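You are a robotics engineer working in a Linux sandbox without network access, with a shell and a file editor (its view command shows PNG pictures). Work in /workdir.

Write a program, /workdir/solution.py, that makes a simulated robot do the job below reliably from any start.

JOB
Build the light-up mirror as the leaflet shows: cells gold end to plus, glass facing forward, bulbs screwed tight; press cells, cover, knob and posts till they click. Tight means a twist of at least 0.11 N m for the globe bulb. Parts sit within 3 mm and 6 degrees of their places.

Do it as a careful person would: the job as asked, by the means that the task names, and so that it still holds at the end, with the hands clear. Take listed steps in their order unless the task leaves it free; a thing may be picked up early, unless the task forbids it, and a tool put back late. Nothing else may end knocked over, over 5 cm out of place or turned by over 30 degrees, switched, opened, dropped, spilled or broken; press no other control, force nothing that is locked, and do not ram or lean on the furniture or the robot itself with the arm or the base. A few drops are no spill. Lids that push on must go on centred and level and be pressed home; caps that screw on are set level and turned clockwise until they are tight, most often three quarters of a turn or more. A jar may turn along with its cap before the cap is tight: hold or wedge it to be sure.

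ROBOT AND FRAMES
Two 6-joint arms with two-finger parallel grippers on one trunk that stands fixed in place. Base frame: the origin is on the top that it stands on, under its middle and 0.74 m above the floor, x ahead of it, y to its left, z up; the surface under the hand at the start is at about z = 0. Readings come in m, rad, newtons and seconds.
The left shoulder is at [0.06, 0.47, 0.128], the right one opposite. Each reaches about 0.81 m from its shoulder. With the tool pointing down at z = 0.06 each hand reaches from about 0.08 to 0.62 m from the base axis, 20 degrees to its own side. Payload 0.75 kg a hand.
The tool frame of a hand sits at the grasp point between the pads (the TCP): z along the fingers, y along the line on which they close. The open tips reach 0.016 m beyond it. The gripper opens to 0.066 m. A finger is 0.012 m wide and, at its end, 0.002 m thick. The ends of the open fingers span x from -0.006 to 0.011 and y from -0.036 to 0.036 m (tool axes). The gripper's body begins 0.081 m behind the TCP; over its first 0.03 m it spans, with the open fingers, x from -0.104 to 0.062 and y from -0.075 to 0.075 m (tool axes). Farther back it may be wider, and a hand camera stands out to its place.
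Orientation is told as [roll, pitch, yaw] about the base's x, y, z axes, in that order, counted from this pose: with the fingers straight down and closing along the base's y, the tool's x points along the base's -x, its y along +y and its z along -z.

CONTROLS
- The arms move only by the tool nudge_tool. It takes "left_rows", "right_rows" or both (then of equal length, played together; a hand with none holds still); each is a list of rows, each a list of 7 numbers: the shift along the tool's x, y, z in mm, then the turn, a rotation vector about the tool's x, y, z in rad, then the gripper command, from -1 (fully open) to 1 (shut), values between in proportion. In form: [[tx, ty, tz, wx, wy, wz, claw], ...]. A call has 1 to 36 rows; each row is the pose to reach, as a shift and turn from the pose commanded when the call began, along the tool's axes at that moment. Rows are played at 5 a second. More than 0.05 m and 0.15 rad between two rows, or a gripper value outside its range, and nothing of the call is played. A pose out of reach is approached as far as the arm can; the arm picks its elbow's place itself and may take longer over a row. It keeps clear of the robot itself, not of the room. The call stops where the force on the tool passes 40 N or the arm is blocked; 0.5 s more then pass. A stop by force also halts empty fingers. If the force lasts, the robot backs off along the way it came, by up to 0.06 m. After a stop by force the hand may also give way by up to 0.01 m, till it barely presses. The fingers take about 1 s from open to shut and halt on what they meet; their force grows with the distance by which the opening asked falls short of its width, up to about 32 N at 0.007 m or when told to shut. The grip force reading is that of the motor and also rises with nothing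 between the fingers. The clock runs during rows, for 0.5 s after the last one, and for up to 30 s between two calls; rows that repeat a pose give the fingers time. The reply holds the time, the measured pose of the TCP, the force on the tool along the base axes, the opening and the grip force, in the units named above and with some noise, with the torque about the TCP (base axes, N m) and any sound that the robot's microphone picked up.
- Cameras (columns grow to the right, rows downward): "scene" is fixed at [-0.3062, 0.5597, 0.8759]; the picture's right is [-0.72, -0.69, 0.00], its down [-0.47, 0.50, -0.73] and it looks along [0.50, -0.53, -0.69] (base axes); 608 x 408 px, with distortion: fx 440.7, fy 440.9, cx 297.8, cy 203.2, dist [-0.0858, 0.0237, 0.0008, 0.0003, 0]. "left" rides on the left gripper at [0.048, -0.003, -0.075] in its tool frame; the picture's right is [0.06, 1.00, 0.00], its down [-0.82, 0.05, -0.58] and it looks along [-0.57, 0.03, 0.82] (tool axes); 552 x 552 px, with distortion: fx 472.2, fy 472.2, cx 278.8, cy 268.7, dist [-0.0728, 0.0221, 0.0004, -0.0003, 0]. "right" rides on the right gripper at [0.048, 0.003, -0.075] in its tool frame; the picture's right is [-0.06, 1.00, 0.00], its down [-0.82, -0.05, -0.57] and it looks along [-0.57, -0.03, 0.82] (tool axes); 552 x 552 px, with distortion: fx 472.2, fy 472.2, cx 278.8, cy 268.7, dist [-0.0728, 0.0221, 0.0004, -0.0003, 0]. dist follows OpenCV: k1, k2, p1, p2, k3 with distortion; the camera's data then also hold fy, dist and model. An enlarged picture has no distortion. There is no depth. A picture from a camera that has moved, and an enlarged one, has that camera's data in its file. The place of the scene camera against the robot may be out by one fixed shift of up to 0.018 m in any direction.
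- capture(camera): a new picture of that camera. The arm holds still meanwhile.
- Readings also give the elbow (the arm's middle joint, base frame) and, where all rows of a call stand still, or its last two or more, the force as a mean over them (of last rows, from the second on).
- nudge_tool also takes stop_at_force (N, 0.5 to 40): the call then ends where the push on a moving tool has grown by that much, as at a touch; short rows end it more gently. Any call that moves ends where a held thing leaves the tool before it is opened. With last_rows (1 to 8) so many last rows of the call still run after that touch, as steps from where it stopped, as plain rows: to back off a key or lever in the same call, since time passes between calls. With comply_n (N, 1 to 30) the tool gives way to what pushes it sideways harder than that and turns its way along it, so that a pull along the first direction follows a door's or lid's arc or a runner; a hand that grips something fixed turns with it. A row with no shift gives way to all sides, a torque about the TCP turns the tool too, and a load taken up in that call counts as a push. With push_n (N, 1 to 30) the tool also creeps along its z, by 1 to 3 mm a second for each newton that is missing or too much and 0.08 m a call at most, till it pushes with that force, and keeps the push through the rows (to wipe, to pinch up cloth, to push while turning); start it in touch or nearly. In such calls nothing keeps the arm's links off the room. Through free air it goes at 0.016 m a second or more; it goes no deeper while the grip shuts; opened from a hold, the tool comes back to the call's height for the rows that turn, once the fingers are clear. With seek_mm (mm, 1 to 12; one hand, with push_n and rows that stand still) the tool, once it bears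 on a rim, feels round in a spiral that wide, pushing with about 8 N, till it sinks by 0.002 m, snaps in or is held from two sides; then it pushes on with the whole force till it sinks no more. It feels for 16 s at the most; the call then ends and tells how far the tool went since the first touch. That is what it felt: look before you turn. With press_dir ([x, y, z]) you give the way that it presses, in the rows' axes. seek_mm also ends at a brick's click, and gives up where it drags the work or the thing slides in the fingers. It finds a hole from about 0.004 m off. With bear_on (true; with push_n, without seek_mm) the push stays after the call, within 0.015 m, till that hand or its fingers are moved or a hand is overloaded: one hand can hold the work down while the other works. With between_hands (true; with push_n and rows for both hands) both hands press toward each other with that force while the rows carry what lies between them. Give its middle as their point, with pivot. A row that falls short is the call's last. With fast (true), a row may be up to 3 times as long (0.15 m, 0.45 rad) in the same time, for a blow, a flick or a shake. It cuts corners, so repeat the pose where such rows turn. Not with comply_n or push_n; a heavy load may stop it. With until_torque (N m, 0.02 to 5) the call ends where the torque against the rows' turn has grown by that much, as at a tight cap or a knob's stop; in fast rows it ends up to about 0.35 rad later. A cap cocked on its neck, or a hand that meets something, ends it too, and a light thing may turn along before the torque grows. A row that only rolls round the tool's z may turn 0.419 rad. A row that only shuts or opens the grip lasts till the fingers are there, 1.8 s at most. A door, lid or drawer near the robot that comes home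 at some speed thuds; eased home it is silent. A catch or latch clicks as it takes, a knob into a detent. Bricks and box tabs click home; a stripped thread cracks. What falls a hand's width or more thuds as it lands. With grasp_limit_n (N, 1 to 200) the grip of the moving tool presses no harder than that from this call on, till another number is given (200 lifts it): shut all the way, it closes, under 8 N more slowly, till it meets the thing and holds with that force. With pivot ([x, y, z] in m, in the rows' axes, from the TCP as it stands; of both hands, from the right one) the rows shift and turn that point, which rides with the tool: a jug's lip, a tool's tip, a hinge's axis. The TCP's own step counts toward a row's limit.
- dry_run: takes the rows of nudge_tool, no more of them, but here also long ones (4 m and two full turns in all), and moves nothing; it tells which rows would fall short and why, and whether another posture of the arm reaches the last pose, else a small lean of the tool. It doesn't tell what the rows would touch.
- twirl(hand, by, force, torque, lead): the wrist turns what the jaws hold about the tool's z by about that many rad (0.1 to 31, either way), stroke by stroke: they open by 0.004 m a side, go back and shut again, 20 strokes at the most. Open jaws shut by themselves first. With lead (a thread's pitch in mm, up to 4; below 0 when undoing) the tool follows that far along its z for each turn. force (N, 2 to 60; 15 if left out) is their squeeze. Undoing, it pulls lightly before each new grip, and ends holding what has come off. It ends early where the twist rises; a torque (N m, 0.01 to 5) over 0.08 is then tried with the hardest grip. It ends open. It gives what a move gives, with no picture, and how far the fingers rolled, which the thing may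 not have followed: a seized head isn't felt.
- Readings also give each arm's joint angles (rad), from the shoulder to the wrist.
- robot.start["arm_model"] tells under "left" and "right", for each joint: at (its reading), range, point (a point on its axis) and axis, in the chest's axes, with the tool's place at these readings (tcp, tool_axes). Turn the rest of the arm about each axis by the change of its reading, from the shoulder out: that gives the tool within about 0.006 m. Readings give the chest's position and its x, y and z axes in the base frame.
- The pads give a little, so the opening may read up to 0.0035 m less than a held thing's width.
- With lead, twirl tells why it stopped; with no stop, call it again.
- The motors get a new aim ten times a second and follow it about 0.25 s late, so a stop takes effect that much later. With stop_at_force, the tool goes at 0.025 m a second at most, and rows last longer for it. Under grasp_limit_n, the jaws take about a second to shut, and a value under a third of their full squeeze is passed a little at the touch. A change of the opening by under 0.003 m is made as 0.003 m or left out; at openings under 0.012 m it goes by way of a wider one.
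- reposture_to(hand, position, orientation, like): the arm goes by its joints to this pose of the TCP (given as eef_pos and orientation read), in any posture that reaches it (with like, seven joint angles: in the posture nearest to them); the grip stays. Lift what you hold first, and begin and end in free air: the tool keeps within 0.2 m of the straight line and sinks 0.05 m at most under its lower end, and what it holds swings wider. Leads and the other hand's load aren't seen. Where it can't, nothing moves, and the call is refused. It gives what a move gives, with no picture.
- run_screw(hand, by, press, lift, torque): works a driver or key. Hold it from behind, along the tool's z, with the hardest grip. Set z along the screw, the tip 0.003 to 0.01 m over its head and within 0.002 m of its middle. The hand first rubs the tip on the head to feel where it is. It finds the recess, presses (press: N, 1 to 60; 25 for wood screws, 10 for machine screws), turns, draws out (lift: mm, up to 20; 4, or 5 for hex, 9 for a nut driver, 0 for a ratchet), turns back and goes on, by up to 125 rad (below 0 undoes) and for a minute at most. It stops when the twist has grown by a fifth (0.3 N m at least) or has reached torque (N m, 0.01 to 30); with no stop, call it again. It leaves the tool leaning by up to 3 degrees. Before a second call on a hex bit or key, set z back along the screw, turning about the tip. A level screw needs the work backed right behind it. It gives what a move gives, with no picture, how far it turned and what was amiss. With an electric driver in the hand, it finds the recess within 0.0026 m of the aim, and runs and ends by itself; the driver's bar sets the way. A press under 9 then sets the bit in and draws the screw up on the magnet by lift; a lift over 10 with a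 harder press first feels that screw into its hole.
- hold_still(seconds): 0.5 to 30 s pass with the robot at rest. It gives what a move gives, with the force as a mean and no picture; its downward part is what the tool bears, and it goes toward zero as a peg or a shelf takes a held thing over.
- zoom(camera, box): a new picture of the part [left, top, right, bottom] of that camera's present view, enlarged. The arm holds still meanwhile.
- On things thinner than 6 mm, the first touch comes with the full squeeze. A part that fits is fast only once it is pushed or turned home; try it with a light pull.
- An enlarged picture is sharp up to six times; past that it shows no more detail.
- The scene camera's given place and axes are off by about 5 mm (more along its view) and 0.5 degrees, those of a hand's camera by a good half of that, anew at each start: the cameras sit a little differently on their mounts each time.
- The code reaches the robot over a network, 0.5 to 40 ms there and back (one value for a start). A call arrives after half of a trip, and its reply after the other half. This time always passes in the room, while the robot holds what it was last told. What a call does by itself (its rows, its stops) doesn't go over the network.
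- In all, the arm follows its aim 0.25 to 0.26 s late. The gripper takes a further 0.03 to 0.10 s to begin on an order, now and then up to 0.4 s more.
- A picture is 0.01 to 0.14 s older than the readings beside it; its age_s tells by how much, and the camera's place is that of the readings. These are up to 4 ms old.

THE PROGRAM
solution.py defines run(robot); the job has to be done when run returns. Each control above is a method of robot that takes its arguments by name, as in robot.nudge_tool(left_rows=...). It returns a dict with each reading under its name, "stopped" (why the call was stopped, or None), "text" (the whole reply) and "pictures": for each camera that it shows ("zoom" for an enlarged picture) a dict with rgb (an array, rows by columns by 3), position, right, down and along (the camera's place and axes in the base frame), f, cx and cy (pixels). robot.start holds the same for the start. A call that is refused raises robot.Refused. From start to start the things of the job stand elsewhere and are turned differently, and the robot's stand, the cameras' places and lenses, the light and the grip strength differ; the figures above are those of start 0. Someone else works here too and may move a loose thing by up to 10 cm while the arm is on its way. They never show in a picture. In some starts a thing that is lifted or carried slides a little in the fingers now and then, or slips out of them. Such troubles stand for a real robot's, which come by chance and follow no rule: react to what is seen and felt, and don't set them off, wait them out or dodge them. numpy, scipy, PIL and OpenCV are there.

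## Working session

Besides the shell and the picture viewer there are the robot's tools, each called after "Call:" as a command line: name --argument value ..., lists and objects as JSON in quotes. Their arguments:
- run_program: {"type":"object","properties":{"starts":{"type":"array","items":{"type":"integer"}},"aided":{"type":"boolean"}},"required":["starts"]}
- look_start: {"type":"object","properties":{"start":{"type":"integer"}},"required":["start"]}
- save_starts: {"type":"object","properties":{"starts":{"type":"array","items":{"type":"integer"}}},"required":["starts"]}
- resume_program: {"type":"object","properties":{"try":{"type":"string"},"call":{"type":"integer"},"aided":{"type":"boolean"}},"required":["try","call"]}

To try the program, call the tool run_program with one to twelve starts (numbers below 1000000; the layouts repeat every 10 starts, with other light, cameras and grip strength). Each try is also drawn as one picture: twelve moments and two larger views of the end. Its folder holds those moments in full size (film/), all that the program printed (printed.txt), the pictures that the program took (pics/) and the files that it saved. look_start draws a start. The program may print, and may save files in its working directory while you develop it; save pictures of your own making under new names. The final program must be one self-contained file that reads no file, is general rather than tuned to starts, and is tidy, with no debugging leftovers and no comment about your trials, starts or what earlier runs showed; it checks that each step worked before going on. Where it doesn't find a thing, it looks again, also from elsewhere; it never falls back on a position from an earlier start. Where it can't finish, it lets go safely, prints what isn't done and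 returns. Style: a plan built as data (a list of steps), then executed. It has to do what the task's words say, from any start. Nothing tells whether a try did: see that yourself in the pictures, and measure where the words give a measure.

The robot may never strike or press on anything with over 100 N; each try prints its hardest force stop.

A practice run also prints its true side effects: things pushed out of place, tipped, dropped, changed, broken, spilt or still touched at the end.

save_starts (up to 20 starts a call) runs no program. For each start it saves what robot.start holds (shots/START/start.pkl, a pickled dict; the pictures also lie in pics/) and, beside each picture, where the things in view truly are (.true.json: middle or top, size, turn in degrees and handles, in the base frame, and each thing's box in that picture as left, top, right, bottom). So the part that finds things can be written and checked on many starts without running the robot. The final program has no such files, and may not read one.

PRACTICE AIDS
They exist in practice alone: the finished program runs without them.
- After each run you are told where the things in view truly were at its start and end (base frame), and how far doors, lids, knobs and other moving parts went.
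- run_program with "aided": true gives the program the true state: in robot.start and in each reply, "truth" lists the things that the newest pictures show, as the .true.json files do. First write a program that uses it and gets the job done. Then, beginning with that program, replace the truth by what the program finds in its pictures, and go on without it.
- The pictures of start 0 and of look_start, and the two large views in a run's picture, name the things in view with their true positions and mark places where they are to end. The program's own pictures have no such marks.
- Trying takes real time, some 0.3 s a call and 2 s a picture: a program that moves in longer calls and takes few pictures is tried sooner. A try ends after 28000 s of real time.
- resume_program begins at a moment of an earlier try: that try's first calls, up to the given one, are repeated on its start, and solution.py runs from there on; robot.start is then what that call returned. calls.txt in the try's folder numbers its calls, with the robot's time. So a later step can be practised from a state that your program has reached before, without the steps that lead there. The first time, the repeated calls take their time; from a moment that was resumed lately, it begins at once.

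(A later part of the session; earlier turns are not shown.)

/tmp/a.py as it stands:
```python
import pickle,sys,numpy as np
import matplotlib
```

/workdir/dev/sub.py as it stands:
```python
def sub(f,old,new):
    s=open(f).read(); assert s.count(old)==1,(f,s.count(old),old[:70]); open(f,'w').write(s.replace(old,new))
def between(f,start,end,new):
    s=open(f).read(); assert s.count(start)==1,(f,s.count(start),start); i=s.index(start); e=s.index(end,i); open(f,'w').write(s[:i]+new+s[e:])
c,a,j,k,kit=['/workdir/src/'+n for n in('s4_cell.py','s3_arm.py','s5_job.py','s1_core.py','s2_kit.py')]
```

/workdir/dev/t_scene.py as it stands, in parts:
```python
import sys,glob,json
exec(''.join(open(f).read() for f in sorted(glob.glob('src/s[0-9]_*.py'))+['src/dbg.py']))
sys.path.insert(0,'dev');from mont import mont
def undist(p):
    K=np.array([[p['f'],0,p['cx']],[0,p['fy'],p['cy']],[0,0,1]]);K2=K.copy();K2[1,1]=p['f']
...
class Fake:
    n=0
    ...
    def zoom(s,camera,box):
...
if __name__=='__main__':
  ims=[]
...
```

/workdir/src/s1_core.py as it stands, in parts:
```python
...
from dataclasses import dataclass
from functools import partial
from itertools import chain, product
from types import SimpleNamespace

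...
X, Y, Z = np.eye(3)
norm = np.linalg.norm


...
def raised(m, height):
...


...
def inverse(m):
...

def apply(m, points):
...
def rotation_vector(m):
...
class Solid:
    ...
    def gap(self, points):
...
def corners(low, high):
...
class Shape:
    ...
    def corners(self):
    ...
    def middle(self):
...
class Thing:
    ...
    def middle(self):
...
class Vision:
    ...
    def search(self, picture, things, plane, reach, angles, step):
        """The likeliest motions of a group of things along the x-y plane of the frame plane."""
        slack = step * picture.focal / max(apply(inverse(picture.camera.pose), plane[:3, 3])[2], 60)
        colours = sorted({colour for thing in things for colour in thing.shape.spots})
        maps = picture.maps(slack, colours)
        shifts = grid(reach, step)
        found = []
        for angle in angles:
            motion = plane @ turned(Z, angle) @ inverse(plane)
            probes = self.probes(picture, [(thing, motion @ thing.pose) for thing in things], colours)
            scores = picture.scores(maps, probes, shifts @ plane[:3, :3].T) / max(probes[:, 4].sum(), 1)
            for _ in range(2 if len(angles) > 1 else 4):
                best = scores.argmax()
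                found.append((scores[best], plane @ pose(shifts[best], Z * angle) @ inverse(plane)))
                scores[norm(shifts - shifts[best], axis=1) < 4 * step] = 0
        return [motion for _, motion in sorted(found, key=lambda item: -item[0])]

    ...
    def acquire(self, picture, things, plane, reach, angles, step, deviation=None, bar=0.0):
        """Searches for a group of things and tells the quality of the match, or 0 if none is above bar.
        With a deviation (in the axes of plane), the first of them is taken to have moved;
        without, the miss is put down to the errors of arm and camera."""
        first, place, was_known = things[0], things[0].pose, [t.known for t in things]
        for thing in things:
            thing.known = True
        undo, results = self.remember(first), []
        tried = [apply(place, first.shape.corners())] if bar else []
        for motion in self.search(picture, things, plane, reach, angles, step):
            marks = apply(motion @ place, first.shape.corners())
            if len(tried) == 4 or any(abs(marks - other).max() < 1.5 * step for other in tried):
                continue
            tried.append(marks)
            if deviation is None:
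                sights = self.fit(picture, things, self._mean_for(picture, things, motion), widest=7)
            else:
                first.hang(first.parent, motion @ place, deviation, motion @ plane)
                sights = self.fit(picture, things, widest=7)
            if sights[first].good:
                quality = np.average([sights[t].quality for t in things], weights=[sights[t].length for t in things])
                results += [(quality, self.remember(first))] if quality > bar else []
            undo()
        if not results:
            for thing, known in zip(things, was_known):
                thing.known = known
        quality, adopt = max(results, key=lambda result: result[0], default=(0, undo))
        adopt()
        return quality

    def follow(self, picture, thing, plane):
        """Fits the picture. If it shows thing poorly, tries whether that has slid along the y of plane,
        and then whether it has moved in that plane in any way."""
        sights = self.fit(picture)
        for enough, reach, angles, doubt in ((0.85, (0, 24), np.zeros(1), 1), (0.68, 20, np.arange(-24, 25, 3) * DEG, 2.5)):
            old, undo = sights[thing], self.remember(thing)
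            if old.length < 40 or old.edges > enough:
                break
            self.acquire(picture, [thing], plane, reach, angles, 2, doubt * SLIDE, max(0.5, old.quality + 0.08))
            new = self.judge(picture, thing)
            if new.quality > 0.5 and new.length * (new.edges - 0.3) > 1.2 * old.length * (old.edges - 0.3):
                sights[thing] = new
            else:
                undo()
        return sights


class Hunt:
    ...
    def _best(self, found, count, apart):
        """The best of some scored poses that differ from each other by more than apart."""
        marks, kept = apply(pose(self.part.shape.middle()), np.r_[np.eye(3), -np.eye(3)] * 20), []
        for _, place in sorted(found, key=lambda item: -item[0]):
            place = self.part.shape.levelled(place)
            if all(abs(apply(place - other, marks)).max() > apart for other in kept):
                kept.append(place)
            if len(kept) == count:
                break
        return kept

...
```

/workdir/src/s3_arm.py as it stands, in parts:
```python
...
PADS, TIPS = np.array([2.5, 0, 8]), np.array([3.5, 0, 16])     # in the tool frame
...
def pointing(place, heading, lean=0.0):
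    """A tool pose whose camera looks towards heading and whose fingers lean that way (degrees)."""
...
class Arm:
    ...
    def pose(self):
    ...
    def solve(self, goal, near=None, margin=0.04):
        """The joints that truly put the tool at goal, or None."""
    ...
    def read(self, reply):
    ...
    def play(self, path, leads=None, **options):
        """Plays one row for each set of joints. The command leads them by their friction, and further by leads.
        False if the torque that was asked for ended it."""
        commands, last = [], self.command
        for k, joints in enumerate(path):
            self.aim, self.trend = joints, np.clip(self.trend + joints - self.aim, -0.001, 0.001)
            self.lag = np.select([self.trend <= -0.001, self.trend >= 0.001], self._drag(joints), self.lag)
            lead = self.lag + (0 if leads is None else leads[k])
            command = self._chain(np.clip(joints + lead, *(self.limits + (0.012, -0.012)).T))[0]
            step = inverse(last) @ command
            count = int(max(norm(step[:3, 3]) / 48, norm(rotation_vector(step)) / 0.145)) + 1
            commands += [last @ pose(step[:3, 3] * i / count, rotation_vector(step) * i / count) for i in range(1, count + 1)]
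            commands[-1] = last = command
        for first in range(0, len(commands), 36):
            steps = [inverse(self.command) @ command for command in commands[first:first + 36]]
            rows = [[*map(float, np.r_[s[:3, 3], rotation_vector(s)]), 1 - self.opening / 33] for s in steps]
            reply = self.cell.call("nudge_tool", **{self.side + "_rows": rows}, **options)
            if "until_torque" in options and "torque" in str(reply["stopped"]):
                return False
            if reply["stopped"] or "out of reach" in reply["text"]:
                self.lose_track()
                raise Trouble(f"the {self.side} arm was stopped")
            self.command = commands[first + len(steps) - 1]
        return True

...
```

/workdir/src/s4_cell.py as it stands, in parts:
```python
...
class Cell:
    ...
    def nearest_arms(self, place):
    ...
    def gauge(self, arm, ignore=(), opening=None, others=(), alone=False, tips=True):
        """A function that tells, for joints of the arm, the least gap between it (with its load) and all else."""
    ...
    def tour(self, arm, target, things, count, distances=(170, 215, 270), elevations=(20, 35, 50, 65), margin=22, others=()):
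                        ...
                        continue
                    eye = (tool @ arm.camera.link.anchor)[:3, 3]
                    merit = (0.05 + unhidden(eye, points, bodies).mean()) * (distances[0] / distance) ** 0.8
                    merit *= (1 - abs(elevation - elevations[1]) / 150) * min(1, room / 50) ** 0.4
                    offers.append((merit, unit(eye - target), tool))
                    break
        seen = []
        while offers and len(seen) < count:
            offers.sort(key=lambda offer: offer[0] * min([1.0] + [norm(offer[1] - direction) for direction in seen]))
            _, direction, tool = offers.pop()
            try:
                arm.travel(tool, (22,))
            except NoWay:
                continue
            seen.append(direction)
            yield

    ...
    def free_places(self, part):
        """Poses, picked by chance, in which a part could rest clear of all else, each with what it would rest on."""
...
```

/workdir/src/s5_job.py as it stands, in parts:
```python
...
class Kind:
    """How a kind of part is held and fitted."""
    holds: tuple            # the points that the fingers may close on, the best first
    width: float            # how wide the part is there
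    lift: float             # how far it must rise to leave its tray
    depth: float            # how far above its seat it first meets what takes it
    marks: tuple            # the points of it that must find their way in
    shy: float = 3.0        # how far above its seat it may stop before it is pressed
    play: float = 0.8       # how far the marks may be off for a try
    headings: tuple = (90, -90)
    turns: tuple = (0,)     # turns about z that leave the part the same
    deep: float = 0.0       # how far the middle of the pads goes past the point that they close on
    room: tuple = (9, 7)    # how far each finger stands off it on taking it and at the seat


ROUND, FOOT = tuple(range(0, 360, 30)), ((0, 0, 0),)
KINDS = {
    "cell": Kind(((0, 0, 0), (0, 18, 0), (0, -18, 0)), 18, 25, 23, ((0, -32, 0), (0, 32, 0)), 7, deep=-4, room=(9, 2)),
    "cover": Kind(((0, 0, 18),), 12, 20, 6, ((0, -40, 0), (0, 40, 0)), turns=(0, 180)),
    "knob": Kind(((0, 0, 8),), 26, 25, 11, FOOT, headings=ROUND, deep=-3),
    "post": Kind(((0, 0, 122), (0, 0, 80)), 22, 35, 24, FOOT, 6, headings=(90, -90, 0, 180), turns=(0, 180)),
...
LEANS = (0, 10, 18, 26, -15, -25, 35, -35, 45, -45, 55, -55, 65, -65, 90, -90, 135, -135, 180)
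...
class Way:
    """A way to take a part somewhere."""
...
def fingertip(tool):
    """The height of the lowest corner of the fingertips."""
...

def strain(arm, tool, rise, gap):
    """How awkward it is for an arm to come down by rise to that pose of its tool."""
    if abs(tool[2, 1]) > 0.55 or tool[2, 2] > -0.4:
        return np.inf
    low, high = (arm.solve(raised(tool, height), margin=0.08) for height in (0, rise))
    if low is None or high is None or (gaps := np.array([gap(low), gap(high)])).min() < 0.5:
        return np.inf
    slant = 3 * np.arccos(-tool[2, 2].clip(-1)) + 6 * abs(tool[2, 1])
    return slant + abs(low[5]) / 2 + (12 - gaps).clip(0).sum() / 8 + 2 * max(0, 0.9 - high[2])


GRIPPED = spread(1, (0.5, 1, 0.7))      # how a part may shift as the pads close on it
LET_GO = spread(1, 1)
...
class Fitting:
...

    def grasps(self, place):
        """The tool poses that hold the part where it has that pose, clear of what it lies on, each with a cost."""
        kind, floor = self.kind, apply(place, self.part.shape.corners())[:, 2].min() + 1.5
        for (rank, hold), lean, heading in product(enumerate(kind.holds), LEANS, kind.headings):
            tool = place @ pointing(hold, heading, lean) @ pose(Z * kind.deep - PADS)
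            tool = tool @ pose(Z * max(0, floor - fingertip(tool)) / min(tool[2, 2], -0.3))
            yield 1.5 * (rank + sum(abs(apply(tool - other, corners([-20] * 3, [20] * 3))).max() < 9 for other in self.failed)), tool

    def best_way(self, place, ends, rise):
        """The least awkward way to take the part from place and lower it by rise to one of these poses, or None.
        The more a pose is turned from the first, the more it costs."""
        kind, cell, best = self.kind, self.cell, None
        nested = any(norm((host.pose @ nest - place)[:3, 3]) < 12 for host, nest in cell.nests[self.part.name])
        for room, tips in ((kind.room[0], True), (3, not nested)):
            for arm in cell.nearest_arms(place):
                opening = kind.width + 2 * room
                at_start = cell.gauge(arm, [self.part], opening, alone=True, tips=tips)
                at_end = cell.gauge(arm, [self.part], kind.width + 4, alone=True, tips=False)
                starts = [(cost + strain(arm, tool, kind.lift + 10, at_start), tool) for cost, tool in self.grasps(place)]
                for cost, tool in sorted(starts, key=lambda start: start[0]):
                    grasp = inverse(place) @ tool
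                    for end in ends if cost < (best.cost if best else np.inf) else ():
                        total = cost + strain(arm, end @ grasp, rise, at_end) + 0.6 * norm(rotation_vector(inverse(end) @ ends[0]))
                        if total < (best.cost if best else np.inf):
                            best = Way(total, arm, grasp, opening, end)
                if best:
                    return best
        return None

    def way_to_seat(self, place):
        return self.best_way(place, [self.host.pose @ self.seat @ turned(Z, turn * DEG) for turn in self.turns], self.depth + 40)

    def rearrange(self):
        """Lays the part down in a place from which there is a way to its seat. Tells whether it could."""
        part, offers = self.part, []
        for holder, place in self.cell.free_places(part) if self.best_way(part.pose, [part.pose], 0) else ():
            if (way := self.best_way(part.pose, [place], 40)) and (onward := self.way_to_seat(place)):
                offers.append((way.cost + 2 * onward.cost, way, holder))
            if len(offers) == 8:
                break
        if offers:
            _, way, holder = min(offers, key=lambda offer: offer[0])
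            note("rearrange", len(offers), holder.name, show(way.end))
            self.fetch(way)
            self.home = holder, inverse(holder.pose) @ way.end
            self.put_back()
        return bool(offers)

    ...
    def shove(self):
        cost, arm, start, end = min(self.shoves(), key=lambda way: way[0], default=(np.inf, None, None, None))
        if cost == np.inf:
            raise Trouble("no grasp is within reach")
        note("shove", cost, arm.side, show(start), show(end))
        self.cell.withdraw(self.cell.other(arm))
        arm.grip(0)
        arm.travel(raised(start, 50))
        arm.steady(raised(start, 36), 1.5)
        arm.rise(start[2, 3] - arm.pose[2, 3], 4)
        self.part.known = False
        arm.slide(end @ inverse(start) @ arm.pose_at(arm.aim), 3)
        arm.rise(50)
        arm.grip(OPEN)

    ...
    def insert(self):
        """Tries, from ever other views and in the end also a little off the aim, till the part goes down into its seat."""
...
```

```bash
cd /workdir && export OMP_NUM_THREADS=1 OPENBLAS_NUM_THREADS=1 && cat > /tmp/e.py <<'EOF'
import sys; sys.path.insert(0,'dev')
from sub import *
between(j,"def strain(arm, tool, rise, gap):","GRIPPED = ",'''def slant(tool):
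    """How awkward it is that the fingers do not point straight down."""
    sway, down = abs(tool[2, 1]), min(1, -tool[2, 2])
    return 3 * np.arccos(down) + 6 * sway if sway < 0.55 and down > 0.4 else np.inf


def strain(arm, tool, rise, gap):
    """How awkward it is for an arm to come down by rise to that pose of its tool."""
    if (low := arm.solve(tool, margin=0.08)) is None or (high := arm.solve(raised(tool, rise), low, 0.08)) is None:
        return np.inf
    if (gaps := np.array([gap(low), gap(high)])).min() < 0.5:
        return np.inf
    return slant(tool) + abs(low[5]) / 2 + (12 - gaps).clip(0).sum() / 8 + 2 * max(0, 0.9 - high[2])


''')
between(j,"    def grasps(self, place):","    def way_to_seat(",'''    def grasps(self, place):
        """The tool poses that hold the part where it has that pose, clear of what it lies on, each with a cost."""
        floor = apply(place, self.part.shape.corners())[:, 2].min() + 1.5
        for cost, grasp in self.kind.grasps:
            if slant(tool := place @ grasp) < np.inf:
                tool = tool @ pose(Z * max(0, floor - fingertip(tool)) / tool[2, 2])
                yield cost + 1.5 * sum(abs(apply(tool - other, AROUND)).max() < 9 for other in self.failed), tool

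    def best_way(self, place, ends, rise):
        """The least awkward way to take the part from place and lower it by rise to one of these poses, or None.
        The more a pose is turned from the first, the more it costs."""
        kind, cell, motion = self.kind, self.cell, ends[0] @ inverse(place)
        grasps = sorted(((cost + slant(tool) + slant(motion @ tool), cost, tool) for cost, tool in self.grasps(place)), key=first)
        nested = any(norm((host.pose @ nest - place)[:3, 3]) < 12 for host, nest in cell.nests[self.part.name])
        for (room, tips), arm in product(((kind.room[0], True), (3, not nested)), cell.nearest_arms(place)):
            best = Way(np.inf, arm, None, kind.width + 2 * room, None)
            at_start = cell.gauge(arm, [self.part], best.opening, alone=True, tips=tips)
            at_end = cell.gauge(arm, [self.part], kind.width + 4, alone=True, tips=False)
            for least, cost, tool in grasps:
                if least < best.cost and (cost := cost + strain(arm, tool, kind.lift + 10, at_start)) < best.cost:
                    grasp = inverse(place) @ tool
                    for end in ends:
                        total = cost + strain(arm, end @ grasp, rise, at_end) + 0.6 * norm(rotation_vector(inverse(end) @ ends[0]))
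                        if total < best.cost:
                            best.cost, best.grasp, best.end = total, grasp, end
            if best.cost < np.inf:
                return best
        return None

''')
sub(j,"    room: tuple = (9, 7)    # how far each finger stands off it on taking it and at the seat\n",'''    room: tuple = (9, 7)    # how far each finger stands off it on taking it and at the seat

    @cached_property
    def grasps(self):
        """Poses of the tool in the part's frame, each with a cost."""
        return [(1.5 * rank, pointing(hold, heading, lean) @ pose(Z * self.deep - PADS))
                for (rank, hold), lean, heading in product(enumerate(self.holds), LEANS, self.headings)]
''')
sub(j,"self.cell.free_places(part) if self.best_way(part.pose, [part.pose], 0) else ():","islice(self.cell.free_places(part), 200 if self.best_way(part.pose, [part.pose], 0) else 0):")
sub(j,"if len(offers) == 8:","if len(offers) == 6:")
sub(k,"from functools import partial\nfrom itertools import chain, product\n","from functools import cached_property, partial\nfrom itertools import chain, islice, product\nfrom operator import itemgetter\n")
sub(k,"norm = np.linalg.norm\n","AROUND = np.r_[np.eye(3), -np.eye(3)] * 20      # points by which to compare two poses\nnorm, first = np.linalg.norm, itemgetter(0)\n")
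sub(k,"apply(pose(self.part.shape.middle()), np.r_[np.eye(3), -np.eye(3)] * 20), []","self.part.shape.middle() + AROUND, []")
sub(k,"        first, place, was_known = things[0], things[0].pose, [t.known for t in things]","        chief, place, was_known = things[0], things[0].pose, [t.known for t in things]")
s=open(k).read(); i=s.index("        chief, place, was_known"); e=s.index("    def follow(")
s=s[:i]+s[i:e].replace("(first)","(chief)").replace("first.","chief.").replace("[first]","[chief]")+s[e:]
s=s.replace("key=lambda item: -item[0])","key=first, reverse=True)").replace("key=lambda result: result[0]","key=first"); open(k,'w').write(s)
s=open(c).read().replace("key=lambda result: result[0]","key=first"); open(c,'w').write(s)
s=open(j).read().replace("key=lambda offer: offer[0]","key=first").replace("key=lambda way: way[0]","key=first"); open(j,'w').write(s)
s=open(a).read().replace("for first in range(0, len(commands), 36):","for done in range(0, len(commands), 36):").replace("commands[first:first + 36]","commands[done:done + 36]").replace("commands[first + len","commands[done + len"); open(a,'w').write(s)
EOF
python /tmp/e.py && grep -n "first" src/s[1-5]*.py | grep -v '"""\|key=first\|#' | cut -c1-140; (timeout 280 python dev/t_plan.py 027_start52 12 3 10 & timeout 280 python dev/t_plan.py 027_start52 12 16 4 ; wait)
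```

```text
src/s1_core.py:23:norm, first = np.linalg.norm, itemgetter(0)
src/s1_core.py:614:        With a deviation (in the axes of plane), the first of them is taken to have moved;
src/s4_cell.py:70:        firsts, faces = np.cumsum([0] + [len(f) for f in faces[:-1]]), np.vstack(faces)
src/s4_cell.py:73:            to_solids = np.maximum.reduceat(points @ faces[:, :3].T + faces[:, 3], firsts, axis=1).min(1)
3 knob D2 D2 D6 R9(r2 161,-140 t 19s) D2 R11(r1 129,-350 b 19s) D2 D7 R7(r1 126,-43 p 11s) R7(r1 59,-257 b 25s) D6 D7
16 magnifier NONE(r1 193,-25 p 1s) S6(r1 181,191 f 9s) D9 gS4(r1 166,245 f 41s) R4(r0 220,206 f 3s) D8 D7 NONE(r0 174,-41 p 1s) gS4(r1 136,241 f 41s) D9 D9 D7
4 post D11 D8 D8 D6 D4 D8 D4 D3 R4(r2 279,243 f 15s) D5 D7 D1
10 bulb NONE(r1 188,-13 p 5s) D6 D4 S2(r0 245,-205 b 15s) D5 NONE(r1 191,-73 p 6s) D9 NONE(r0 238,16 p 7s) D9 D4 NONE(r0 180,-145 t 2s) NONE(r1 242,-90 p 8s)
```

```bash
cd /workdir; ls; wc -l src/*; cat build.sh
```

```text
build.sh
dev
m1.png
m2.png
pics
runs
shots
solution.py
src
src_v1
start0
   132 src/dbg.py
    39 src/drop.py
     2 src/only.py
   736 src/s1_core.py
   148 src/s2_kit.py
   324 src/s3_arm.py
   310 src/s4_cell.py
   624 src/s5_job.py
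  2315 total
#!/bin/sh
# build.sh            -> final solution.py ; build.sh a.py b.py -> with dev files appended
cd /workdir
if [ $# -eq 0 ]; then cat src/s[0-9]_*.py | grep -v '^ *note(' > solution.py; else cat src/s[0-9]_*.py "$@" > solution.py; fi
```

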